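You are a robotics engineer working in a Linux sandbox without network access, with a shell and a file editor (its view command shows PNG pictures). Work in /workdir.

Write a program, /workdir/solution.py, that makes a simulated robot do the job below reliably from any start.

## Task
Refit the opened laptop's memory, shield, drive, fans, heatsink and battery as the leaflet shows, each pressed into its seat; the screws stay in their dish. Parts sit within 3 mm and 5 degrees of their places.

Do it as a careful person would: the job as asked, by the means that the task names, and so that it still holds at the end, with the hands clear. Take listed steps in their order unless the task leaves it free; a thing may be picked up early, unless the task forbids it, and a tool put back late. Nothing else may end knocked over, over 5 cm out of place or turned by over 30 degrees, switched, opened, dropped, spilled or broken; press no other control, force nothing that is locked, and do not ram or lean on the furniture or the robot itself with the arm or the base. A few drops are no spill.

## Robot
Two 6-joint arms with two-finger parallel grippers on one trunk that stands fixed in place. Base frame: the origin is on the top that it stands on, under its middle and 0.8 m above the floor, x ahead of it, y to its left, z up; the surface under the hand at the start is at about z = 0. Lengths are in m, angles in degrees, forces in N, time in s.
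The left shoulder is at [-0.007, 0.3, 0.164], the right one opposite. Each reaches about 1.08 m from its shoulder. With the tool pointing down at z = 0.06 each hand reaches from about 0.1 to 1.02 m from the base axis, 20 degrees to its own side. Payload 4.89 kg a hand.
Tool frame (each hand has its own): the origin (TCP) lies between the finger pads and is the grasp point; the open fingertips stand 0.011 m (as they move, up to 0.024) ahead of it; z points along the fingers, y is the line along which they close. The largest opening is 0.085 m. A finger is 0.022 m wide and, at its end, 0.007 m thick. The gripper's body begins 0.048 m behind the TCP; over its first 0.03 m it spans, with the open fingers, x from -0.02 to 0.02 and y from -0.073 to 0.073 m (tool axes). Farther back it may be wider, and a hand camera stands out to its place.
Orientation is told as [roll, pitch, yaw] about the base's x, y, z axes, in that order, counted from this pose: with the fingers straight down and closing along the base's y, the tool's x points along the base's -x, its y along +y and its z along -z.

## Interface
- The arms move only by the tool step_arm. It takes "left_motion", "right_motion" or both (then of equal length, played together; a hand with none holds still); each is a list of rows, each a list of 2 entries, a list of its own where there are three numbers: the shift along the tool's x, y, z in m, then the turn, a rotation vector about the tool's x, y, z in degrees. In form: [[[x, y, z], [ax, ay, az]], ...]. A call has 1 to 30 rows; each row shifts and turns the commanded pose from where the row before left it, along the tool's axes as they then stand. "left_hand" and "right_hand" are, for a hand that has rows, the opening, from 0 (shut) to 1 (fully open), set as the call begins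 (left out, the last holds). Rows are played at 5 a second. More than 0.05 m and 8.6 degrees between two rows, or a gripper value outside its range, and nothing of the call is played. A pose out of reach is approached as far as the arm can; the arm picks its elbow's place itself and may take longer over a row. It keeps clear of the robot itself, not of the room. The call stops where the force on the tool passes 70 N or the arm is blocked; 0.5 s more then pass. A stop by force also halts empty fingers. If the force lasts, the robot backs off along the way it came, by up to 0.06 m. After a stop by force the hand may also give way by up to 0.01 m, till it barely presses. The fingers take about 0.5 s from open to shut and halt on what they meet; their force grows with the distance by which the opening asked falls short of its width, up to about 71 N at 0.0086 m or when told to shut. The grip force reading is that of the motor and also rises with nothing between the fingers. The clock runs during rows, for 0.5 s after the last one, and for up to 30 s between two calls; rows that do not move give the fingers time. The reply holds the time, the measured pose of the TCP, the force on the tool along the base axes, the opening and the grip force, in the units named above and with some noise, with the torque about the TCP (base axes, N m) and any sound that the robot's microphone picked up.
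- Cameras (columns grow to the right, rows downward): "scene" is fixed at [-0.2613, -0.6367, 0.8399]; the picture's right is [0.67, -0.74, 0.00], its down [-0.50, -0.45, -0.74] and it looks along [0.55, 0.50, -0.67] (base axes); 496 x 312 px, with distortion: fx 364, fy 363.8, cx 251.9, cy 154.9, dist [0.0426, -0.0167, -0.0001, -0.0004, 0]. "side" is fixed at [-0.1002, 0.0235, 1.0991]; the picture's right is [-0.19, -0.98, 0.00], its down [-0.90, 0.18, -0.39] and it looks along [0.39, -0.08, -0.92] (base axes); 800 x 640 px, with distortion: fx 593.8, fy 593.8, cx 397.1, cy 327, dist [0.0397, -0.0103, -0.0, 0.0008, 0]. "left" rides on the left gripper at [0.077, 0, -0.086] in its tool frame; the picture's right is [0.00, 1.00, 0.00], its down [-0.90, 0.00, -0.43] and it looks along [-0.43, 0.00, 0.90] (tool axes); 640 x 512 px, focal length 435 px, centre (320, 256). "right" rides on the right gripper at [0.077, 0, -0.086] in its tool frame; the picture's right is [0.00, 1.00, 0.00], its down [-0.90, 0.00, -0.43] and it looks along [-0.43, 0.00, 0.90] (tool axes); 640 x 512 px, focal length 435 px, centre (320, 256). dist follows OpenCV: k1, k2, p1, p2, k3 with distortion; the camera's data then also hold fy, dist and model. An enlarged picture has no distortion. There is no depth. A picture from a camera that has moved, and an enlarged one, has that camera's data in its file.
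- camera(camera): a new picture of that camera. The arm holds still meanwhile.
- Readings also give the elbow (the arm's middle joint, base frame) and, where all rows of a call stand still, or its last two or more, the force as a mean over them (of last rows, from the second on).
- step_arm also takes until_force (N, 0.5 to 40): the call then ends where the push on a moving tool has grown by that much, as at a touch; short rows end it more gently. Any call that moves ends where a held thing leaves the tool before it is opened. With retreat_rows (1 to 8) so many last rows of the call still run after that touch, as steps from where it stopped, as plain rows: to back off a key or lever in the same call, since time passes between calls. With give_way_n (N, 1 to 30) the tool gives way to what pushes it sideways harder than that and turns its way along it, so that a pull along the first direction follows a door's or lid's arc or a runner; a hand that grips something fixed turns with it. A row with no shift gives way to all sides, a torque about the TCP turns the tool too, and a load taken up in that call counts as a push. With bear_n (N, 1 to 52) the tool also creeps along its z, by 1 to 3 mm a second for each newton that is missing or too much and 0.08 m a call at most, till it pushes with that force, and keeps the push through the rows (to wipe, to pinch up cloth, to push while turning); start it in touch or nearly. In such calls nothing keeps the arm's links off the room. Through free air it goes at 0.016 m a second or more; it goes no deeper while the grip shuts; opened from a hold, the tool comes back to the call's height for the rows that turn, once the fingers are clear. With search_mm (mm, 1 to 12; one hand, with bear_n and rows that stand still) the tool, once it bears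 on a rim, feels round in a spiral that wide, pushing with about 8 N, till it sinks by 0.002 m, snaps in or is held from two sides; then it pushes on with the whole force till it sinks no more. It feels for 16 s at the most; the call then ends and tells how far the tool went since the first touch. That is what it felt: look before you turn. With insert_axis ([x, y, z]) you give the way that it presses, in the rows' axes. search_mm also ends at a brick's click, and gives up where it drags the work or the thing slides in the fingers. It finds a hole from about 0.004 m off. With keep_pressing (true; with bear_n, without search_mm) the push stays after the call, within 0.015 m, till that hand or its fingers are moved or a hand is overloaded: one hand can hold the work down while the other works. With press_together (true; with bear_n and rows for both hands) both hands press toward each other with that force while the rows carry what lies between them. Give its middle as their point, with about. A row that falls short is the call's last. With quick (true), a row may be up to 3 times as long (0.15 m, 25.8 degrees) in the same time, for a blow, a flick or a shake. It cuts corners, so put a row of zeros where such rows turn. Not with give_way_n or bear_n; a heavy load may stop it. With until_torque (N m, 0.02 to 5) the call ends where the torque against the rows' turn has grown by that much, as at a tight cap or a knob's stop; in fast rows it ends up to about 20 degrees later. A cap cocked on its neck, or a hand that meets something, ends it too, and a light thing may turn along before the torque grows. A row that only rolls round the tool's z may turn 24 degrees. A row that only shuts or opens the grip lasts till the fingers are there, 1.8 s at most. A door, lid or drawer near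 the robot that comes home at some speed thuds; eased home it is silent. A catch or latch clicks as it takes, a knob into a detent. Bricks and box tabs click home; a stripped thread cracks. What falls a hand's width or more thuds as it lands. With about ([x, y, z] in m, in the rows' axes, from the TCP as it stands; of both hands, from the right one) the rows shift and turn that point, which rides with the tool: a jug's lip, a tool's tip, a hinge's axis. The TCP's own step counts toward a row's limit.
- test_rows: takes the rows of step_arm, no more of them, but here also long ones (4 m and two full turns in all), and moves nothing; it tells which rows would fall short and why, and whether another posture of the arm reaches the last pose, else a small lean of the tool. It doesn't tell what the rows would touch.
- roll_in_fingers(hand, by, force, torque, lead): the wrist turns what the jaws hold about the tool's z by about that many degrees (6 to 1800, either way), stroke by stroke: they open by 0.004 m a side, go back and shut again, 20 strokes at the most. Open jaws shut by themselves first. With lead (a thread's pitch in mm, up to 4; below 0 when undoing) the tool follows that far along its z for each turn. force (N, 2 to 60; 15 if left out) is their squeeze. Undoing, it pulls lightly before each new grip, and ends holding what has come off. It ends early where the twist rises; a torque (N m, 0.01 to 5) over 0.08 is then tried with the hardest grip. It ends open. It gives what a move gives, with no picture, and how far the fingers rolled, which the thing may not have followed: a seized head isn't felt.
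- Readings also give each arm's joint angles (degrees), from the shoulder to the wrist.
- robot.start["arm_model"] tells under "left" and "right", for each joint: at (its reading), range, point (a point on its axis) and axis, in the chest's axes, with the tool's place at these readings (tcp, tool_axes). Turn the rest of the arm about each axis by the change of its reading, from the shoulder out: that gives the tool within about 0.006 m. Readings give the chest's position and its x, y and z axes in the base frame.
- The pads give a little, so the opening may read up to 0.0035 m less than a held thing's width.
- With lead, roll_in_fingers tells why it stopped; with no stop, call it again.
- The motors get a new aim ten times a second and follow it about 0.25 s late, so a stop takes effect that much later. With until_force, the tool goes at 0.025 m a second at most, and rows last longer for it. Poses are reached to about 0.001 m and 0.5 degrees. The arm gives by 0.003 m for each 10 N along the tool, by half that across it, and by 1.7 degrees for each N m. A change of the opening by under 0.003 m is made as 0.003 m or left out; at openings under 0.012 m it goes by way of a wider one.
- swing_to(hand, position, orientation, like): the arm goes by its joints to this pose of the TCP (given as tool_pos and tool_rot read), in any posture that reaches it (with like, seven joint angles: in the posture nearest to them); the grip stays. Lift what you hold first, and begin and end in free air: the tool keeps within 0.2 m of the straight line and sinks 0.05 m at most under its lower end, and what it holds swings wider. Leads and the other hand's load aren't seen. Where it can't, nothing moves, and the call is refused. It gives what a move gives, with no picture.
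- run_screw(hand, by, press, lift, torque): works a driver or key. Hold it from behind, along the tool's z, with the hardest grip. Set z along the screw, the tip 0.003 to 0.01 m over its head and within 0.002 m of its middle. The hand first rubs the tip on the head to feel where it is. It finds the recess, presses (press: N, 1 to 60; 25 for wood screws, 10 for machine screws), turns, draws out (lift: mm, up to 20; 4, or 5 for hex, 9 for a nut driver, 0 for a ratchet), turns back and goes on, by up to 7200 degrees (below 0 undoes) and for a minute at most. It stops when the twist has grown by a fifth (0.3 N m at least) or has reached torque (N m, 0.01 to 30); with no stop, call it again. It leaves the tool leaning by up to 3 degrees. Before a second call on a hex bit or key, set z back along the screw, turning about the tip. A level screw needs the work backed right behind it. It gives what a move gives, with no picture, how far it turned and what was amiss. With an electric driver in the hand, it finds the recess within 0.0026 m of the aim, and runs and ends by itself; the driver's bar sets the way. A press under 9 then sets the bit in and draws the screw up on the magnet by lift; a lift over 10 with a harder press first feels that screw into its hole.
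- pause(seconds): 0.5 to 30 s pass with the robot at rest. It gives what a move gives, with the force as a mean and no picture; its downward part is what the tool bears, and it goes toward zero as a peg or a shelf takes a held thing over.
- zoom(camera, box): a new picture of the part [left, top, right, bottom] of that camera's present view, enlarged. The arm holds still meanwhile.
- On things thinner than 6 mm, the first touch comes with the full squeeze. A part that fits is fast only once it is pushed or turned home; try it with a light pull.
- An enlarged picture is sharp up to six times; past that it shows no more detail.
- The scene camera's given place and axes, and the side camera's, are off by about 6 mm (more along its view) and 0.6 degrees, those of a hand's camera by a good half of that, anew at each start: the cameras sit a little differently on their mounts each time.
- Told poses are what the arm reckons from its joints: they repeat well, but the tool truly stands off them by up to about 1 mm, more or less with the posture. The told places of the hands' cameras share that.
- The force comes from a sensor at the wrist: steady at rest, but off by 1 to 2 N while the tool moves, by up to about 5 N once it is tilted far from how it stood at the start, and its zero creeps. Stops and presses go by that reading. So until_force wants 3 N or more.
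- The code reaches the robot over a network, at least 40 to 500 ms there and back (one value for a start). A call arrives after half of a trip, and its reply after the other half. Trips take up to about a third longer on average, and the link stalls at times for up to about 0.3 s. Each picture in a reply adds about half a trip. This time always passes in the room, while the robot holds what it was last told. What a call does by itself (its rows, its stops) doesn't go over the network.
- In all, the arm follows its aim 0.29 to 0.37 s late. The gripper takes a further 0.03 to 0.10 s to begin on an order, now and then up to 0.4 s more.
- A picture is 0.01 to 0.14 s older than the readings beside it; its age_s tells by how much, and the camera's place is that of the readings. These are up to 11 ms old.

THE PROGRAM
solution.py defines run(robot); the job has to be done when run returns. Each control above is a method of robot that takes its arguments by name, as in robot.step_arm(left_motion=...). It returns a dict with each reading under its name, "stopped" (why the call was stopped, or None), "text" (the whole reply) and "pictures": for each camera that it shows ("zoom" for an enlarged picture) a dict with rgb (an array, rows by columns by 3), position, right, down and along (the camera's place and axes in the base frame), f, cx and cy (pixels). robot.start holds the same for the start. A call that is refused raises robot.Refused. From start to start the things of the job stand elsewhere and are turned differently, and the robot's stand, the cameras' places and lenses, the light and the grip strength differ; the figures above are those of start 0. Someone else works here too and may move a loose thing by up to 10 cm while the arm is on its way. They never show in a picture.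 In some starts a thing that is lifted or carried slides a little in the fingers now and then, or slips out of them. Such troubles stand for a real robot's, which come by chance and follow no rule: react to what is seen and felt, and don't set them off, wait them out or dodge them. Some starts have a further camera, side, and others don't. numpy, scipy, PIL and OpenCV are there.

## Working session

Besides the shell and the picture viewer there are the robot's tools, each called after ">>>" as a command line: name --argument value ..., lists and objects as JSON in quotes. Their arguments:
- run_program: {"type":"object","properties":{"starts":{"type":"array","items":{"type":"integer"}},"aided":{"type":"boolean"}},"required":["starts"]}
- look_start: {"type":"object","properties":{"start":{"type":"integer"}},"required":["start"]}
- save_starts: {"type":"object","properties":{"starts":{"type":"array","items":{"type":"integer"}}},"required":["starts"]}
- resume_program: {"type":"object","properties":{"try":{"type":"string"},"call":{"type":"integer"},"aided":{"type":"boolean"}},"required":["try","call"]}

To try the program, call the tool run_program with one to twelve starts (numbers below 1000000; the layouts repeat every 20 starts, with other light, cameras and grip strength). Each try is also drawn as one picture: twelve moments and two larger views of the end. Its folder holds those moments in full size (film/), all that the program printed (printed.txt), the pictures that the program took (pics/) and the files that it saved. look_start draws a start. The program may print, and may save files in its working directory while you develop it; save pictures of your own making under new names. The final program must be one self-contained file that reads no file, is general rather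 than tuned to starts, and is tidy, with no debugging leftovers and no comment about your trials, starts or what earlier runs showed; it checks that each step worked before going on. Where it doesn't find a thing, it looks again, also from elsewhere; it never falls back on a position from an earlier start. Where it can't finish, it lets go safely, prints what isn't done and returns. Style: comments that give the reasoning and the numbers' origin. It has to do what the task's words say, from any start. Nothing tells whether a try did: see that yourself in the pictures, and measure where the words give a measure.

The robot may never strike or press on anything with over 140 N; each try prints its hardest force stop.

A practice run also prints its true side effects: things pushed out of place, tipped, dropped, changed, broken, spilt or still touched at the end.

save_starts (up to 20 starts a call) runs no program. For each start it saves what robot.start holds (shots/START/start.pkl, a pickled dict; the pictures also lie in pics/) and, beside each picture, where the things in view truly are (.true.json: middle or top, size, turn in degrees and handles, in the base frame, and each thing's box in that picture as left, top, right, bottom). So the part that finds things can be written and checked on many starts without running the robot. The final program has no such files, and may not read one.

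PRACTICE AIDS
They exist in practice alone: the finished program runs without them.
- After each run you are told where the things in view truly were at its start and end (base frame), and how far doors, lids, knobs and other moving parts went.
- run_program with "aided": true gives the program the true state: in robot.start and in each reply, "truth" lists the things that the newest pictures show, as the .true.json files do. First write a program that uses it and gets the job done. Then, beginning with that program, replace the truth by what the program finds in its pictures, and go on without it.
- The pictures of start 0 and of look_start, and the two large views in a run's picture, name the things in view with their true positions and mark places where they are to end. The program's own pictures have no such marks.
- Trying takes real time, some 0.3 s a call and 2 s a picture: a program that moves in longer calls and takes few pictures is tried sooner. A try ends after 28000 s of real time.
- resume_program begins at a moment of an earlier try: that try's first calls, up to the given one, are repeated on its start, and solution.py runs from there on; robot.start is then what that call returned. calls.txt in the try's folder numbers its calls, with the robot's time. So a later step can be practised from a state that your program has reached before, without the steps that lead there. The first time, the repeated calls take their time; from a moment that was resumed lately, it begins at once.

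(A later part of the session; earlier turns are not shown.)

```bash
cd /workdir; sed -n 238,282p src/e_job.py; cat src/c_vision.py
```

```text
        # The mount is good to about 4 mm and 0.4 degrees, a sighting to 0.4 mm, the bench's height to 0.2 mm.
        x = least_squares(lambda x: np.r_[gaps(x) / (0.4 * MM), x[:3] / 4, x[3:6] / 0.4, x[8] / 0.2], np.zeros(10)).x
        if abs(gaps(x)).max() > 0.002:  # it was moved between the pictures
            return False
        arm.mount[:], self.laptop = posed(x)
        arm.calibrated = True
        return True

    def sight_laptop(self, views, covers):
        """Follows the loose laptop over a few millimetres; gives whether these pictures show it there."""
        pose, share = locate(LAPTOP, self.laptop, views, 0.006, 2, self.covers(self.laptop) + covers,
                             play=(0.0007, 0.15), whole=0.08)
        if share > LIKELY:
            self.laptop = pose
        return share > LIKELY

    def lose_laptop(self):
        self.arm.calibrated = False  # so that it is looked for afresh
        raise Trouble('the laptop is not where it was')

    def plan(self, hold, poses, width, least=0):
        """The arm, and its hold(turn, lean), that reach a part at all these poses with the least lean; or no hold."""
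        options = []
        for arm, turn in itertools.product(self.arms, (0, 180)):
            for lean in (side * lean for lean in range(least, 33, 2) for side in (-1, 1)):
                hands = [steadied(pose) @ hold(turn, lean) for pose in poses]
                if all(tilt_of(hand) < 45 and arm.reaches(raised(hand, height), width)
                       for hand in hands for height in (0, 0.035, 0.07)):
                    # With the camera on the robot's side of the hand it stays clear of the leaflet.
                    behind = sum(max(0, abs(yaw_of(hand)) - 100) for hand in hands)
                    cost = abs(lean) + 6 * (arm is not self.arm) + 0.2 * behind + 5 * (turn != 0)
                    options.append((cost, arm, hold(turn, lean)))
                    break
        return min(options, key=lambda option: option[0])[1:] if options else (self.arm, None)

    def plan_carry(self, part, pose):
        """The arm, the first untried grip and the hold with which the part can go from there to its seat."""
        for grip in (grip for grip in part.grips if grip not in self.tried):
            arm, hold = self.plan(grip.hold, [pose, self.laptop @ part.seat], grip.width + 0.005, grip.lean)
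            if hold is not None:
                return arm, grip, hold
        return self.plan_touch(flat(pose), 0)[0], None, None

    def plan_touch(self, place, width):
        return self.plan(lambda turn, lean: level((0, 0, 0), turn) @ on_tips(lean, width), [place], width)
# ---------------------------------------------------------------- seeing

class View:
    """A picture from a hand camera, in which drawings can be searched for and measured."""

    def __init__(self, picture, mount, hand, width):
        self.rgb = cv2.GaussianBlur(picture['rgb'].astype(np.float32), (0, 0), 0.7)
        self.slopes = [cv2.Sobel(self.rgb, -1, *way, scale=1 / 8) for way in ((1, 0), (0, 1))]
        # Most of a picture is plain, so its lower quartile of slopes is the camera's grain.
        self.faint = max(1.0, 3 * np.percentile(np.hypot(*self.slopes).mean(2), 25))
        axes = np.stack([picture['right'], picture['down'], picture['along']], 1)
        self.told = frame(picture['position'], Rotation.from_matrix(axes).as_rotvec(degrees=True))
        self.mount = mount  # the camera's true place on the hand; shared, so calibrating mends old views too
        self.searched = set()  # the parts that were sought in it
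        self.focal = picture['f']
        self.centre = np.array([picture['cx'], picture['cy']]) - 0.5
        self.clear = np.zeros(self.rgb.shape[:2], np.uint8)
        self.clear[3:-3, 3:-3] = 1
        for side in (-1, 1):
            finger = [(x, side * y, z) for x in (-0.012, 0.012) for y in (width / 2, width / 2 + 0.008)
                      for z in (-tip_ahead(width), 0.02)]
            knuckle = [(x, side * y, 0.025) for x in (-0.015, 0.015) for y in (0.4 * width, width / 2 + 0.045)]
            self.block(self.clear, cv2.convexHull(np.float32(self.pixels(hand, finger + knuckle)))[:, 0])

    @property
    def camera(self):
        return self.told @ self.mount

    def pixels(self, pose, points):
        seen = carry(inverse(self.camera) @ pose, points)
        return self.centre + self.focal * seen[..., :2] / np.maximum(seen[..., 2:], 0.01)

    @staticmethod
    def block(mask, corners):
        corners = [np.int32(np.round(corners))]
        cv2.fillPoly(mask, corners, 0)
        cv2.polylines(mask, corners, True, 0, 7)

    def mask(self, covers):
        """The pixels that neither the fingers nor the (drawing, pose) pairs in covers hide."""
        mask = self.clear.copy()
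        for drawing, pose in covers:
            self.block(mask, self.pixels(pose, drawing.outline))
        return mask

    @staticmethod
    def sample(image, pixels, how=cv2.INTER_LINEAR):
        return cv2.remap(image, np.float32(pixels), None, how)

    def colours(self, pose, x0, x1, y0, y1):
        """Red, green and blue at 49 spots of a patch (mm) on a thing's top."""
        spots = np.stack(np.broadcast_arrays(np.linspace(x0, x1, 7)[None], np.linspace(y0, y1, 7)[:, None], 0), -1)
        return self.sample(self.rgb, self.pixels(pose, spots * MM)).reshape(-1, 3) + 1

    def search(self, drawing, guess, radius, turn, covers=(), count=1):
        """The likeliest poses within radius and turn of the guess, best first.

        The picture is laid flat at the thing's height, and its edge directions are correlated with the
        drawing's. Clutter has no favourite direction and sums to nothing, whatever the light.
        """
        pixel = (self.camera[2, 3] - guess[2, 3]) / self.focal
        cell = max(pixel, np.clip(radius / 8, drawing.size / 120, max(drawing.size / 40, 0.002)))
        half, span, fine = int(drawing.size / cell) + 2, int(radius / cell) + 1, round(cell / pixel)
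        cells = 2 * (half + span) + 1
        axis = ((np.arange(cells * fine) + 0.5) / fine - cells / 2) * cell
        grid = np.stack(np.broadcast_arrays(axis[None], axis[:, None], np.median(drawing.points[:, 2])), -1)
        pixels = self.pixels(level(guess[:3, 3]), grid)
        flat = self.sample(self.rgb, pixels)
        slope = cv2.Sobel(flat, -1, 1, 0, scale=1 / 8) + 1j * cv2.Sobel(flat, -1, 0, 1, scale=1 / 8)
        power = (abs(slope) ** 2).mean(2) + (2 * self.faint) ** 2
        maps = np.dstack([slope.mean(2) / np.sqrt(power), (slope ** 2).mean(2) / power]).view(np.float32)
        maps *= self.sample(self.mask(covers), pixels, cv2.INTER_NEAREST)[..., None]
        maps = cv2.GaussianBlur(cv2.resize(maps, (cells, cells), interpolation=cv2.INTER_AREA), (0, 0), 0.6)
        size = [fft.next_fast_len(cells)] * 2
        spectra = fft.fft2(maps.view(np.complex64).transpose(2, 0, 1), size)

        steps = int(np.radians(turn) * drawing.size / (1.5 * cell)) + 1
        yaws = np.linspace(-turn, turn, 2 * steps + 1)
        best, best_yaw = np.zeros((2, 2 * span + 1, 2 * span + 1))
        for yaw in yaws:
            axes = (level((0, 0, 0), yaw) @ guess)[:3, :3]
            spots = np.round(drawing.points @ axes[:2].T / cell).astype(int) + half
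            outward = drawing.normals @ (axes[0] + 1j * axes[1])
            wanted = np.c_[-drawing.tones * outward, (drawing.tones == 0) * outward ** 2]
            pattern = np.zeros((2, 2 * half + 1, 2 * half + 1), np.complex64)
            np.add.at(pattern, (slice(None), spots[:, 1], spots[:, 0]), wanted.T)
            score = fft.ifft2((spectra * fft.fft2(pattern, size).conj()).sum(0)).real[:2 * span + 1, :2 * span + 1]
            best_yaw[score > best] = yaw
            best = np.maximum(best, score)

        poses = []
        while len(poses) < count and best.max() > 0:
            row, column = np.unravel_index(best.argmax(), best.shape)
            pose = level((0, 0, 0), best_yaw[row, column]) @ guess
            pose[:3, 3] = guess[:3, 3] + cell * np.array([column - span, row - span, 0])
            # A wide search is coarse, too coarse to start a fit from.
            poses += self.search(drawing, pose, 2 * cell, 2 * (yaws[1] - yaws[0]), covers) if span > 16 else [pose]
            cv2.circle(best, (int(column), int(row)), 8, 0, -1)
        return poses

    def anywhere(self, drawing, height, count):
        """The likeliest poses in the whole picture, for a thing at about this height."""
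        eye, way = self.camera[:3, 3], self.camera[:3, :3] @ [0, -0.2, 1]
        return self.search(drawing, level(eye + way * (height - eye[2]) / way[2]), 0.75 * eye[2], 180, count=count)

    def match(self, drawing, pose, reach, mask):
        """Looks across each drawn edge, reach pixels either way, for the edge in the picture.

        Gives the drawn points in sight, where each is seen, the way across it, and which were found.
        """
        points = drawing.points.copy()
        eye = (inverse(pose) @ self.camera)[:3, 3]
        # Where a side wall faces the camera, the outline that shows is its lower edge.
        points[:, 2] -= drawing.walls * (((eye - points) * drawing.normals).sum(1) > 0)
        pixels = self.pixels(pose, points)
        sight = self.sample(mask, pixels[None], cv2.INTER_NEAREST)[0] > 0
        points, pixels, tones = points[sight], pixels[sight], drawing.tones[sight, None]
        if not sight.any():
            return points, pixels, pixels, sight[sight]
        along = self.pixels(pose, points + MM * np.cross(UP, drawing.normals[sight])) - pixels
        along /= np.linalg.norm(along, axis=1, keepdims=True)
        across = along[:, ::-1] * [-1, 1]
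        offsets = np.arange(-reach - 1., reach + 2)
        rungs = pixels[:, None] + offsets[:, None] * across[:, None]
        slopes = np.stack([sum(self.sample(image, rungs + k * along[:, None], cv2.INTER_CUBIC) for k in (-2, 0, 2))
                           for image in self.slopes], -1) / 3
        rise, crosswise = (np.einsum('nkcd,nd->nkc', slopes, way) for way in (across, along))
        strength = np.where(tones, -tones * rise.mean(2), np.sqrt((rise ** 2).mean(2)))
        before, here, after = strength[:, :-2], strength[:, 1:-1], strength[:, 2:]
        peaks = (here > before) & (here >= after) & (here > self.faint + 2 * abs(crosswise[:, 1:-1]).mean(2))
        merit = peaks * np.sqrt(abs(here)) * np.exp(-(offsets[1:-1] / (reach + 1)) ** 2)
        pick = np.arange(len(points)), merit.argmax(1)
        bend = np.minimum(before - 2 * here + after, -1e-6)[pick]
        shift = offsets[1:-1][pick[1]] + np.clip(0.5 * (before - after)[pick] / bend, -0.5, 0.5)
        return points, pixels + shift[:, None] * across, across, merit[pick] > 0


def fit(drawing, guess, views, covers=(), play=(0.002, 1.), whole=0.2):
    """Refines a pose by least squares over the edges; gives it with the share of them that fit.

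    play is how far height (m) and tilt (degrees) are expected to differ from the guess. A few edges fit
    anywhere, so the share is counted out of at least the part whole of the drawing, in sight or not.
    """
    spread = [0.02, 0.02, play[0], play[1], play[1], 20.]
    masks = [view.mask(covers) for view in views]

    def posed(x):
        return guess @ frame(*np.split(x * spread, 2))

    def misses(x):
        pose = posed(x)
        return np.concatenate([((view.pixels(pose, points) - seen) * across).sum(1)[found]
                               for view, (points, seen, across, found) in zip(views, matches)])

    def costs(x):
        # Stray edges count less and less; neighbouring points err together, so ten count as one.
        miss = misses(x) / (0.3 * reach)
        return np.r_[miss / (1 + miss ** 2) ** 0.4 / np.sqrt(10), x]

    x = np.zeros(6)
    for reach in (6, 4, 3, 2, 2):
        matches = [view.match(drawing, posed(x), reach, mask) for view, mask in zip(views, masks)]
        x = least_squares(costs, x, method='lm', max_nfev=50).x
    in_sight = sum(len(match[0]) for match in matches)
    return posed(x), (abs(misses(x)) < 1).sum() / max(in_sight, whole * len(drawing.points) * len(views))


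def locate(drawing, guess, views, radius, turn, covers=(), **options):
    """The best fit near the guess, and its share: from the guess itself and from what a search turns up."""
    starts = [guess] + views[-1].search(drawing, guess, radius, turn, covers, count=2)
    found = [fit(drawing, start, views, covers, **options) for start in starts]
    # Long straight edges fit all along their length, so the guess is left only for something clearly better.
    return max(found, key=lambda item: item[1] + 0.02 * (item is found[0]))
```

```bash
cd /workdir; cat src/z_dev.py exp.py goon.py; cat res.py ed.py; diff src_bak_2100/e_job.py src/e_job.py | head -300
```

```text
# ======================================================================== development only
import pickle, time as _time, traceback
np.set_printoptions(precision=2, suppress=True, linewidth=170)
DEV = dict(n=0, link=None, shots={}, states={}, cpu=0)
NAMES = {id(v): k for k, v in list(globals().items()) if isinstance(v, Drawing)}
def ps(T): return 'None' if T is None else '(%.2f %.2f %.2f | %.2f %.2f %.2f)' % (*T[:3, 3] * 1000, *turn_of(T))
import builtins
def log(*a):
    with open('log.txt', 'a') as f: builtins.print('%3d %6.1f' % (DEV['n'], DEV['link'].now['time_s'] if DEV['link'] else 0), *a, file=f)
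def print(*a): log('!!!!', *a); DEV.setdefault('said', []).append(str(a[0])[:60])
def _wrap(owner, name, after):
    old = getattr(owner, name) if not isinstance(owner, dict) else owner[name]
    def new(*a, **k):
        r = old(*a, **k); after(r, *a, **k); return r
    if isinstance(owner, dict): owner[name] = new
    else: setattr(owner, name, new)
def _call(r, link, name, **k):
    if DEV.get('job'): DEV['states'][DEV['n']] = snapshot(DEV['job'])
    DEV['n'] += 1; DEV['link'] = link; DEV['truth'] = r.get('truth') or DEV.get('truth')
    notes = [l[:90] for l in r['text'].split('\n') if l.startswith(('heard', 'stopped'))]
    if name == 'step_arm':
        h = 'left' if 'left_motion' in k else 'right'
        if notes or 'bear_n' in k or 'until_force' in k or (h + '_hand' in k and not np.any(k[h + '_motion'])):
            T = leaning(r[h + '_tool_pos'], *r[h + '_tool_rot'][::-1])
            log('   ', h, {x: round(v, 3) for x, v in k.items() if isinstance(v, (int, float))}, 'tip', carry(T, -UP * tip_ahead(r[h + '_grip_width'])) * 1000, r[h + '_tool_rot'],
                'F', r[h + '_contact_force'], 'w', r[h + '_grip_width'], r[h + '_grasp_force'], [n[:22] + n[30:62] if n.startswith('stopped in') else n for n in notes] or '')
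    if name == 'camera':
        DEV['pic'] = r['pictures'][k['camera']]
_wrap(Link, 'call', _call)
_wrap(Job, '__init__', lambda r, job, robot: DEV.update(job=job, link=job.link))
BY = {p.name: p for p in PARTS}
def snapshot(job):
    return pickle.dumps(dict(laptop=job.laptop, places={p.name: T for p, T in job.places.items()}, seated={p.name: T for p, T in job.seated.items()},
        sounds=list(job.link.sounds), hushed=job.hushed, arm=job.arm.name, arms={a.name: (a.mount, a.calibrated) for a in job.arms}))
def restore(robot, state, n):
    robot.start.setdefault('arm_model', {h: dict(point=[[0.06, y, 0.0]]) for h, y in (('left', 0.42), ('right', -0.42))})
    job, s = Job(robot), pickle.loads(state); DEV['n'] = n
    job.laptop = s['laptop']; job.places = {BY[k]: T for k, T in s['places'].items()}; job.seated = {BY[k]: T for k, T in s['seated'].items()}
    job.link.sounds += s.get('sounds', ['snap'] * len(job.seated)); DEV['ns'] = len(job.link.sounds); job.hushed = s.get('hushed', len(job.seated))
    for a in job.arms:
        a.mount[:], a.calibrated = s['arms'][a.name]
        if a.name == s['arm']: job.arm = a
    return job
def truth(*names):
    for t in DEV['truth'] or []:
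        if any(n in t['name'] for n in names) and 'blue' not in t['name']: log('   TRUE', t['name'], t['centre'], t.get('yaw'), t.get('tilt'), t.get('foot_top_z'))
def _look(v, arm):
    v.n = DEV['n']
    DEV['shots'][v.n] = dict(jpg=cv2.imencode('.jpg', DEV['pic']['rgb'], [1, 95])[1], cam={k: x for k, x in DEV['pic'].items() if k != 'rgb'}, arm=arm.name, hand=arm.pose, width=arm.width, mount=arm.mount.copy(), truth=DEV['truth'], fits=[])
_wrap(Arm, 'look', _look)
def _locate(r, drawing, guess, views, radius, turn, covers=(), **k):
    log('  locate', NAMES[id(drawing)], [v.n for v in views], ps(r[0]), '%.2f' % r[1], 'moved', ps(inverse(guess) @ r[0]))
    for v in views: DEV['shots'][v.n]['fits'].append(dict(name=NAMES[id(drawing)], pose=r[0], share=r[1], guess=guess, views=[v.n for v in views], covers=[(NAMES[id(d)], T) for d, T in covers], options=k, radius=radius, turn=turn))
_wrap(globals(), 'locate', _locate)
_wrap(Bench, 'spot_laptop', lambda r, job, v: log('  spot laptop', v.n, ps(r)))
_wrap(Bench, 'spot_part', lambda r, job, part, v: log('  spot', part.name, v.n, ps(r)))
_wrap(Arm, 'push', lambda r, arm, f: DEV.setdefault('pushes', []).append('%d:%.2f%s' % (f, DEV['job'].height() * 1000, '' if DEV.get('ns', 0) == len(arm.link.sounds) else str(arm.link.sounds[DEV.get('ns', 0):]))) or DEV.update(ns=len(arm.link.sounds)))
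_wrap(Job, 'touch', lambda r, job, part, spot, *a: DEV.update(pushes=['t:%.2f%s' % (job.height() * 1000, job.link.sounds[DEV.get('ns', 0):] or '')], ns=len(job.link.sounds)))
_wrap(Job, 'bear_down', lambda r, job, part, spot, forces: log('PRESSED', part.name, '%.0f' % (spot[1] * 1000), 'proud %.2f' % (float(DEV['pushes'][0][2:].split('[')[0]) - carry(job.laptop @ part.seat, spot)[2] * 1000), 'loose', job.loose(), job.arm.name, job.arm.read('tool_rot')[1], *DEV['pushes'], job.link.sounds[DEV['ns']:] or ''))
_wrap(Bench, 'calibrate', lambda r, job, g: log('calibrated', r, job.arm.name, ps(job.arm.mount), 'laptop', ps(job.laptop)))
_wrap(Job, 'sight_both', lambda r, job, part, held: log(' offset', part.name, ps(job.offset(part, job.arm.pose @ r[0])), 'held', ps(r[0]), r[1]))
_wrap(Job, 'inspect', lambda r, job, part: (log(' INSPECT', part.name, job.arm.name, ps(r[1])), truth(TRUE[part.name])))
_wrap(Job, 'refit', lambda r, job, part: log('==== SEATED', part.name, ps(inverse(part.seat) @ job.seated[part])))
TRUE = {'memory': 'memory module', 'drive': 'teal ssd', 'shield': 'shield', 'brown fan': 'brown cool', 'black fan': 'black cool', 'heatsink': 'heatsink', 'battery': 'laptop battery'}
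for _n in ('slide', 'pick', 'place', 'nudge'):
    def _pre(old, n=_n):
        def new(job, part, *a): log('>>', n, part.name, *(['grip', part.grips.index(a[0]), 'at', ps(inverse(job.laptop) @ job.places[part])] if n == 'pick' else [])); return old(job, part, *a)
        return new
    setattr(Job, _n, _pre(getattr(Job, _n)))
_run = run
def run(robot):
    t = _time.time()
    try:
        globals().get('dev_run', _run)(robot)
    except Exception:
        log(traceback.format_exc(limit=-4)); builtins.print(traceback.format_exc(limit=0)[-150:])
    DEV['states'][DEV['n']] = snapshot(DEV['job'])
    pickle.dump(DEV['shots'], open('shots.pkl', 'wb')); pickle.dump(DEV['states'], open('states.pkl', 'wb'))
    job = DEV['job']
    builtins.print('real %.0f s; %d troubles; ' % (_time.time() - t, len(DEV.get('said', []))) + ''.join(x[0] for x in job.link.sounds), len(job.seated), 'seated')
_follow = Arm.follow
def follow(arm, poses, width=None, **k):
    """simulated slip: the fingers open after DEV['drop'] metres of the carry"""
    if DEV.get('drop') is not None and arm.read('grasp_force') > 3:
        last = arm.pose
        for i, p in enumerate(poses):
            DEV['drop'] -= np.linalg.norm((p - last)[:2, 3]); last = p
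            if DEV['drop'] < 0:
                DEV['drop'] = None; _follow(arm, poses[:i + 1], width, **k)
                log('#### DROP at', ps(inverse(DEV['job'].laptop) @ arm.pose))
                try: _follow(arm, poses[i:i + 3], arm.width + 0.006)
                except Trouble: pass
                raise Slip('dropped')
    return _follow(arm, poses, width, **k)
Arm.follow = follow
def with_drops(robot, counts, seed, span=(0.03, 0.98)):
    rng = np.random.default_rng(seed + int(robot.start['pictures']['left']['rgb'].sum()) % 100000); counts = dict(counts)
    old = Job.approach
    def approach(job, part, held):
        if counts.get(part.name):
            counts[part.name] -= 1
            DEV['drop'] = rng.uniform(*span) * np.linalg.norm((job.laptop @ part.seat - job.arm.pose @ held)[:2, 3])
        try: return old(job, part, held)
        finally: DEV['drop'] = None
    Job.approach = approach

def dev_run(robot):
    rng = np.random.default_rng(int(robot.start['pictures']['left']['rgb'].sum()) % 100000)
    job = Job(robot); job.begin(); H = BY['heatsink']
    for g in H.grips: g.least_overlap = 0.0015
    for part in FANS: job.refit(part)
    def state(off):
        (rx, ry, rz), (lx, ly, lz) = (carry(off, H.ends) - H.ends) * 1000
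        return '[y%.2f Lx%.1f z%.1f Rx%.1f z%.1f p%.1f]' % (off[1, 3] * 1000, lx, lz, rx, rz, turn_of(off)[1])
    def heard():
        s = ''.join(w[0] for w in job.link.sounds[DEV.get('h', 2):]); DEV['h'] = len(job.link.sounds); return s
    views, off = job.inspect(H)
    for cycle in range(5):
        try:
            job.tried.clear()
            arm, grip, hold = job.plan_carry(H, job.places[H])
            if H.miss(off) > 0.008: job.place(H, job.pick(H, grip, hold, views)); out = ['full']
            else: job.grip = grip; job.insert(H, job.grasp(H, hold, views)); out = ['low']
            views, off = job.inspect(H); out += [heard(), state(off)]
            for tuck in range(3):
                moved = carry(off, H.ends) - H.ends
                k = moved[:, 2].argmax()
                if moved[k, 2] < 0.0019 or H.miss(off) > 0.008: break
                x = (-0.0007, 0.0004)[k] - moved[k, 0]
                way = np.array([x + np.sign(x) * 0.0005 * (abs(x) > 0.0007), -0.003 if off[1, 3] > -0.0001 else 0.003, 0])
                job.touch(H, H.ends[k]); t = job.proud(H, H.ends[k]) * 1000; f0 = job.arm.read('contact_force')
                job.arm.shift(job.laptop[:3, :3] @ way, 0.0005); f1 = job.arm.read('contact_force')
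                job.arm.shift(UP * 0.03, 0.005)
                views, off = job.inspect(H)
                out += ['%s t%.1f d(%.1f %.0f) F%.0f>(%.0f %.0f %.0f)' % ('RL'[k], t, way[0] * 1000, way[1] * 1000, f0[2], *f1), heard(), state(off)]
            log('CYCLE', *out, 'loose', job.loose())
            if cycle == 4 and H.miss(off) < 0.003: log('FAST', job.fasten(H), heard())
            elif job.loose() > 1 and H.miss(off) < 0.004: job.press_others(2, 1); log('CYCLE fans', heard()); views, off = job.inspect(H)
        except Trouble as t:
            print(t); job.recover(H); views, off = job.inspect(H)

def dev_run(robot):
    job = Job(robot); job.begin()
    for part in PARTS:
        try: job.refit(part)
        except Trouble as t: print(t)
# res.py RUN CALL < body : builds solution.py that goes on from that call with the job's state
import sys,pickle,glob,os,textwrap
r,call=sys.argv[1].split('_'),int(sys.argv[2]); d=glob.glob('/workdir/runs/%03d_start%s'%(int(r[0]),r[1] if r[1:] else '*'))[0]
st=pickle.load(open(d+'/states.pkl','rb'))[call]
open('/workdir/extra.py','w').write('\ndef dev_run(robot):\n    job = restore(robot, %r, %d); arm = job.arm\n'%(st,call)+textwrap.indent(sys.stdin.read(),'    '))
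os.system('/workdir/mk.sh dev extra.py'); print(os.path.relpath(d,'/workdir'),call)
A,C,D,E,Z=['/workdir/src/%s.py'%f for f in('a_head','c_vision','d_arm','e_job','z_dev')]
def sub(f, a, b):
    t=open(f).read(); assert t.count(a)==1, (f, a, t.count(a)); open(f,'w').write(t.replace(a,b))
def cut(f, a, b, new):
    t=open(f).read(); i=t.index(a); j=t.index(b,i) if b else len(t); open(f,'w').write(t[:i]+new+t[j:])
5c5
< def green_board(colours):
---
> def green_with_label(colours):
7c7,8
<     return green > 1.1 * max(red, blue)
---
>     label, chip = colours(-1, 5, 20, 26), colours(-1, 5, -27, -21)
>     return green > 1.1 * max(red, blue) and label.mean() > 1.1 * chip.mean()
34a36,63
> class Grip:
>     """A way to take a part: x, y (mm) and yaw of the hand on it, the width between the pads, and the least lean."""
> 
>     def __init__(self, x, y, yaw, width, lean=0):
>         self.pose, self.width, self.lean = level((x * MM, y * MM, -OVERLAP), yaw), width * MM, lean
>         self.opening = min(self.width + 0.007, OPEN)
>         # Upright fingers ride up over an edge under 3 mm; leaning ones reach down with a corner, which bites.
>         self.least_overlap = 0.0012 if lean else 0.003
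> 
>     def hold(self, turn, lean):
>         """The hand's pose in the part's frame, turned half round or not, and leaning about the closing line."""
>         # The strip in which a leaning pad meets the part is centred on the grip.
>         strip = np.sign(lean) * min(FINGER, OVERLAP / np.tan(np.radians(abs(lean) or 1))) / 2
>         return self.pose @ level((0, 0, 0), turn) @ frame((strip, 0, 0)) @ on_tips(lean, self.width)
> 
> 
> def board_grips(length, breadth):
>     """By its ends, for which its seat has room; lying flat on something, with leaning fingers wherever they fit."""
>     return [Grip(0, 0, 0, length), Grip(0, 0, 90, breadth, LEAN), Grip(0, 0, 0, length, LEAN),
>             *(Grip(0, side * length / 4, 90, breadth, LEAN) for side in (-1, 1))]
> 
> 
> def grips_along(x, y, yaw, width, shift):
>     """One grip, then the same with leaning fingers, and shifted either way along the gripped edges."""
>     way = np.array([np.cos(np.radians(yaw)), np.sin(np.radians(yaw))])
>     return [Grip(*(x, y) + side * shift * way, yaw, width, lean) for lean in (0, LEAN) for side in (0, -1, 1)]
> 
> 
38,39c67,68
<     seat: x, y, z and yaw of the part in the laptop, once it has snapped in. grip: x, y and yaw of the hand on it.
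<     width: between the pads there. squeeze: how much narrower the jaws are asked to be, at about 7 N a millimetre.
---
>     seat: x, y, z and yaw of the part in the laptop, once it has snapped in. grips: in the order of trying.
>     squeeze: how much narrower than the part the jaws are asked to be, at about 7 N a millimetre.
41c70
<     middle: where to push it home. ends: what has to be tucked in before. beside: the parts that it can lever out.
---
>     middle: where to push it home. ends: what has to be tucked in before.
47c76
<     def __init__(self, name, drawing, test, seat, grip, width, release=0, middle=(0, 0, 0), ends=(), beside=(),
---
>     def __init__(self, name, drawing, test, seat, grips, release=0, middle=(0, 0, 0), ends=(),
49c78
<         self.name, self.drawing, self.test, self.beside, self.slides = name, drawing, test, beside, slides
---
>         self.name, self.drawing, self.test, self.grips, self.slides = name, drawing, test, grips, slides
52,53c81
<         self.grip = level((grip[0] * MM, grip[1] * MM, -OVERLAP), grip[2])
<         self.width, self.squeeze, self.hover, self.carry = np.multiply((width, squeeze, hover, carry), MM)
---
>         self.squeeze, self.hover, self.carry = np.multiply((squeeze, hover, carry), MM)
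54a83,85
>         # How it lies when it leans on the laptop's rim or on a rest, with one edge 14 mm higher than the other.
>         breadth, length = np.degrees(np.arcsin(0.014 / np.ptp(drawing.outline, axis=0)[:2]))
>         self.slants = [frame(turn=np.multiply(side, turn)) for turn in ((length, 0, 0), (0, breadth, 0)) for side in (-1, 1)]
60,65d90
<     def hold(self, turn, lean):
<         """The hand's pose in the part's frame, turned half round or not, and leaning about the closing line."""
<         # A leaning finger reaches down with one corner; the strip of pad that meets the part is centred on the grip.
<         strip = np.sign(lean) * min(FINGER, OVERLAP / np.tan(np.radians(abs(lean) or 1))) / 2
<         return self.grip @ level((0, 0, 0), turn) @ frame((strip, 0, 0)) @ on_tips(lean, self.width)
< 
75,77c100,102
< def tipped(x, y, tilt):
<     """An offset (mm, degrees) of the heatsink from its seat, with its left fin down and its right end up."""
<     return frame((x * MM, y * MM + 0.17, 0), (-tilt, 0, 0)) @ frame((0, -0.17, 0))
---
> def tipped(x, y, tilt, yaw=0.):
>     """An offset (mm, degrees) of the heatsink from its seat, turned about its left fin so that its right end is up."""
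>     return frame((x * MM, y * MM + 0.17, 0), (-tilt, 0, yaw)) @ frame((0, -0.17, 0))
80,83c105,111
< OVERLAP = 0.0043  # of the fingertips below a part's top: under 3 mm they slide off, and its rest is 5 mm down
< 
< FANS = [Part('brown fan', BROWN_FAN, brown_plate, (-16.2, 119.2, 14, 0.9), (-6.2, -2.7, 1.2), 69.3, 1, (-28, 0, 0)),
<         Part('black fan', BLACK_FAN, black_plate, (-17.6, -115.5, 14, 0.1), (-6.2, 2.3, -1.5), 70.8, 1, (-28, 0, 0))]
---
> OVERLAP = 0.0043  # of the fingertips below a part's top: its rest is 5 mm down
> LEAN = 16  # degrees, from which on the fingers' corners hold a 2 mm board that lies flat
> 
> FANS = [Part('brown fan', BROWN_FAN, brown_plate, (-16.2, 119.2, 14, 0.9), grips_along(-6.2, -2.7, 1.2, 69.3, 7),
>              release=1, middle=(-28, 0, 0)),
>         Part('black fan', BLACK_FAN, black_plate, (-17.6, -115.5, 14, 0.1), grips_along(-6.2, 2.3, -1.5, 70.8, 7),
>              release=1, middle=(-28, 0, 0))]
87,89c115,119
<     Part('memory', MEMORY, green_board, (-72.9, 29.9, 12.1, 0.2), (0, 0, 0), 67.2, 4, (2, 0, 0.9), slides=True),
<     Part('drive', DRIVE, teal_with_contacts, (-111.1, -4.3, 12.8, 0.2), (0, 0, 0), 80, 5.5, (3, 0, 0), slides=True),
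<     Part('shield', SHIELD, plain_with_mark, (-74.9, 29.9, 14.4, 0), (0, 0, 0), 74, 2, slides=True),
---
>     Part('memory', MEMORY, green_with_label, (-72.9, 29.9, 12.1, 0.2), board_grips(67.2, 30),
>          release=4, middle=(2, 0, 0.9), slides=True),
>     Part('drive', DRIVE, teal_with_contacts, (-111.1, -4.3, 12.8, 0.2), board_grips(80, 21.8),
>          release=5.5, middle=(3, 0, 0), slides=True),
>     Part('shield', SHIELD, plain_with_mark, (-74.9, 29.9, 14.4, 0), board_grips(74, 41.8), release=2, slides=True),
93,95c123,125
<     Part('heatsink', HEATSINK, None, (-37.9, -1.4, 14.1, 0.3), (-44.1, -86, 90.6), 16, middle=(12.5, 5, 0.2),
<          ends=[(18, -161, 0.3), (18, 165, 0.3)], beside=FANS, squeeze=6, hover=9,
<          way=[tipped(-6, 0.4, 2.5), tipped(-6, 0.2, 2.5), tipped(0, 0.2, 2.5), tipped(0, -0.3, 1.4)]),
---
>     Part('heatsink', HEATSINK, None, (-37.7, -1.5, 14.1, 0.07), grips_along(-44.1, -86, 90.6, 16, 8),
>          middle=(12.5, 5, 0.2), ends=[(18, -161, 0.3), (18, 165, 0.3)], squeeze=6, hover=9,
>          way=[tipped(-7, 0.7, 2.5), tipped(-7, 0.7, 2.5), tipped(1, 0.7, 2.5, -0.3), tipped(0.5, 0.8, 1.4, -0.25)]),
97c127,128
<     Part('battery', BATTERY, dark_with_label, (72.8, -3.1, 14.7, 0), (0, 0, -90), 62, 6, squeeze=5, carry=68, slides=True),
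---
>     Part('battery', BATTERY, dark_with_label, (72.8, -3.1, 14.7, 0), grips_along(0, 0, -90, 62, 25),
>          release=6, squeeze=5, carry=68, slides=True),
116,117c147,149
<         self.overviews = {}  # the latest picture of each strip of the bench
<         self.searched = set()  # which part was sought in which picture
---
>         self.overviews = collections.deque(maxlen=6)  # the latest wide pictures of the bench
>         self.covered = set()  # the strips of the bench that have been looked at
>         self.tried = set()  # the grips that failed where the part now lies
146,147c178,180
<             self.overviews[arm, y, x, lean] = self.look_from(pose)
<             yield self.overviews[arm, y, x, lean]
---
>             self.overviews.append(self.look_from(pose))
>             self.covered.add((arm, y, x, lean))
>             yield self.overviews[-1]
151c184
<         at_hand = list(self.overviews.values())
---
>         at_hand = list(self.overviews)
160c193
<             for strip in sorted(strips, key=lambda strip: strip + slant in self.overviews):
---
>             for strip in sorted(strips, key=lambda strip: strip + slant in self.covered):
170c203
<         if (part, view) in self.searched:
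---
>         if part in view.searched:
172c205
<         self.searched.add((part, view))
---
>         view.searched.add(part)
183c216
<                 raise Trouble('the laptop is nowhere to be seen')
---
>                 raise Lost('the laptop is nowhere to be seen')
225c258
<     def plan(self, hold, poses, width):
---
>     def plan(self, hold, poses, width, least=0):
229,231c262,265
<             for lean in sorted(range(-32, 33, 2), key=abs):
<                 hands = [flat(pose) @ hold(turn, lean) for pose in poses]
<                 if all(arm.reaches(raised(hand, height), width) for hand in hands for height in (0, 0.035, 0.07)):
---
>             for lean in (side * lean for lean in range(least, 33, 2) for side in (-1, 1)):
>                 hands = [steadied(pose) @ hold(turn, lean) for pose in poses]
>                 if all(tilt_of(hand) < 45 and arm.reaches(raised(hand, height), width)
>                        for hand in hands for height in (0, 0.035, 0.07)):
240c274,282
<         return self.plan(part.hold, [pose, self.laptop @ part.seat], part.width + 0.005)
---
>         """The arm, the first untried grip and the hold with which the part can go from there to its seat."""
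>         for grip in (grip for grip in part.grips if grip not in self.tried):
>             arm, hold = self.plan(grip.hold, [pose, self.laptop @ part.seat], grip.width + 0.005, grip.lean)
>             if hold is not None:
>                 return arm, grip, hold
>         return self.plan_touch(flat(pose), 0)[0], None, None
> 
>     def plan_touch(self, place, width):
>         return self.plan(lambda turn, lean: level((0, 0, 0), turn) @ on_tips(lean, width), [place], width)
252,255c294,297
<         # It may have dropped since: to the height of the laptop's inside and of the parts' rests, or to the bench.
<         for height in (guess[2, 3], 0.015, 0.005) if views else ():
<             start = level((*guess[:2, 3], height), yaw_of(guess))
<             pose, share = locate(part.drawing, start, views, 0.015, 8, play=(0.006, 3))
---
>         # It may have dropped since: to the height of the laptop's inside and of the rests, to the bench, or in between.
>         starts = [level((*guess[:2, 3], height), yaw_of(guess)) for height in (guess[2, 3], 0.015, 0.005, 0.011)]
>         for start in starts[:3] + [starts[3] @ slant for slant in part.slants] if views else ():
>             pose, share = locate(part.drawing, start, views, 0.015, 8, play=(0.006, 3 + tilt_of(start) / 3))
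274c316
<         raise Trouble(f'the {part.name} is nowhere to be seen')
---
>         raise Lost(f'the {part.name} is nowhere to be seen')
278a321
> LANE = 0.12  # from the laptop's middle: parts from behind it pass here, between the leaflet and the antenna lead
280c323
< PROUD = 0.001  # a part that has not snapped in stands 1.1 mm higher, one that has caught on an edge 2 mm or more
---
> PROUD, CAUGHT = 0.001, 0.0022  # a part that has not snapped in stands 1.1 mm higher, one caught on an edge 2.5 or more
285a329
>         self.grip = None  # the one in use
301c345
<         if abs(self.arm.width - part.width) > 0.003 or self.arm.read('grasp_force') < 3:
---
>         if abs(self.arm.width - self.grip.width) > 0.003 or self.arm.read('grasp_force') < 3:
306,307c350,351
<         arm = self.arm
<         arm.travel(raised(self.places[part] @ hold, 0.024), CLEAR, min(part.width + 0.009, OPEN))
---
>         arm, grip = self.arm, self.grip
>         arm.travel(raised(self.places[part] @ hold, 0.024), CLEAR, grip.opening)
309c353
<         if fit(part.drawing, self.places[part], [close])[1] < LIKELY:
---
>         if fit(part.drawing, self.places[part], [close])[1] < 0.5 * fit(part.drawing, self.places[part], views)[1]:
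312,316c356,361
<         goal = (pose if tilt_of(pose) > 1.5 else flat(pose)) @ hold  # a lesser tilt may be the measurement's
<         arm.move(raised(goal, 0.011), stride=0.004)
<         arm.settle(raised(goal, 0.011))
<         arm.lower(0.011)
<         if arm.pose[2, 3] - goal[2, 3] > 0.004:
---
>         goal = steadied(pose) @ hold
>         # The fingertips come down as they shut. So the open ones feel for that room first, and rise by as much again.
>         advance = round(tip_ahead(grip.width) - tip_ahead(grip.opening), 3)
>         if not arm.descend(raised(goal, 0.008)):
>             arm.lower(0.008 + advance)
>         if OVERLAP - advance - (arm.pose - goal)[2, 3] < grip.least_overlap:
318c363,365
<         arm.fingers(part.width - part.squeeze)
---
>         if advance:
>             arm.shift(UP * advance)
>         arm.fingers(grip.width - part.squeeze)
323c370,373
<     def pick(self, part, hold, views):
---
>     def pick(self, part, grip, hold, views):
>         """Takes the part up; gives its pose in the hand's frame."""
>         self.grip = grip
>         self.tried.add(grip)
327c377,379
<         return self.sight_held(part, held, arm.look())
---
>         held = self.sight_held(part, held, arm.look())
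>         self.tried.clear()
>         return held
361,362c413,416
<         # The leaflet stands just behind the laptop: first toward the robot, and any big turn over the laptop's middle.
<         stops = [frame((min(0, seat[0, 3] - start[0, 3]), 0, 0)) @ start]
---
>         stops, (x, y, _) = [start], carry(inverse(self.laptop), start[:3, 3])
>         if x > LANE:
>             stops += [level(carry(self.laptop, (LANE, along, height)), yaw_of(start)) for along in (y, part.seat[1, 3])]
>         # A long part makes any big turn over the laptop's middle.
390a445,447
>         self.insert(part, held)
> 
>     def insert(self, part, held):
391a449,450
>             if offset is part.way[-1]:
>                 held = self.sight_both(part, held)[0]
420c479
<         arm, hold = self.plan(lambda turn, lean: level((0, 0, 0), turn) @ on_tips(lean, width), [place], width)
---
>         arm, hold = self.plan_touch(place, width)
425,426c484
<         arm.descend(raised(place @ hold, 0.005))
<         if not arm.lower(0.016):
---
>         if not (arm.descend(raised(place @ hold, 0.005)) or arm.lower(0.016)):
437a496,507
>     def nudge(self, part, turn):
>         """Drags a part that no grip takes 30 mm on: off what it leans on, or else away from the laptop's rim."""
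>         pose = self.places[part]
>         inside = all(abs(carry(inverse(self.laptop), pose[:3, 3]))[:2] < LAPTOP.outline[:, :2].max(0))
>         way = [1, 1, 0] * (pose[:3, 2] if tilt_of(pose) > 5 else (self.laptop - pose)[:3, 3] * (1 if inside else -1))
>         way = carry(level((0, 0, 0), turn), 0.03 * way / np.linalg.norm(way))
>         self.tried.clear()
>         self.touch(part, (0, 0, 0))
>         self.arm.shift(way, 0.003, **self.arm.bearing(4))
>         self.places[part] = frame(way / 2) @ pose  # it may or may not have followed
>         self.arm.shift(UP * 0.03, 0.005)
> 
443,444c513,521
<     def press(self, part, spot, forces):
<         """Pushes harder and harder until something snaps; gives how high over its seat the spot stood at first."""
---
>     def popped(self):
>         return 'pop' in self.link.sounds[self.hushed:]
> 
>     def proud(self, part, spot):
>         """How high over its seated place the spot under the fingertips stands."""
>         return self.height() - carry(self.laptop @ part.seat, spot)[2]
> 
>     def bear_down(self, part, spot, forces):
>         """Pushes harder and harder until something snaps, and lifts the hand."""
446,447d522
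<         self.touch(part, spot)
<         proud = self.height() - carry(self.laptop @ part.seat, spot)[2]
449c524,525
<             if self.loose() < before:
---
>             # What is caught on an edge is not forced: if it gave way, the strained arm would strike it home.
```

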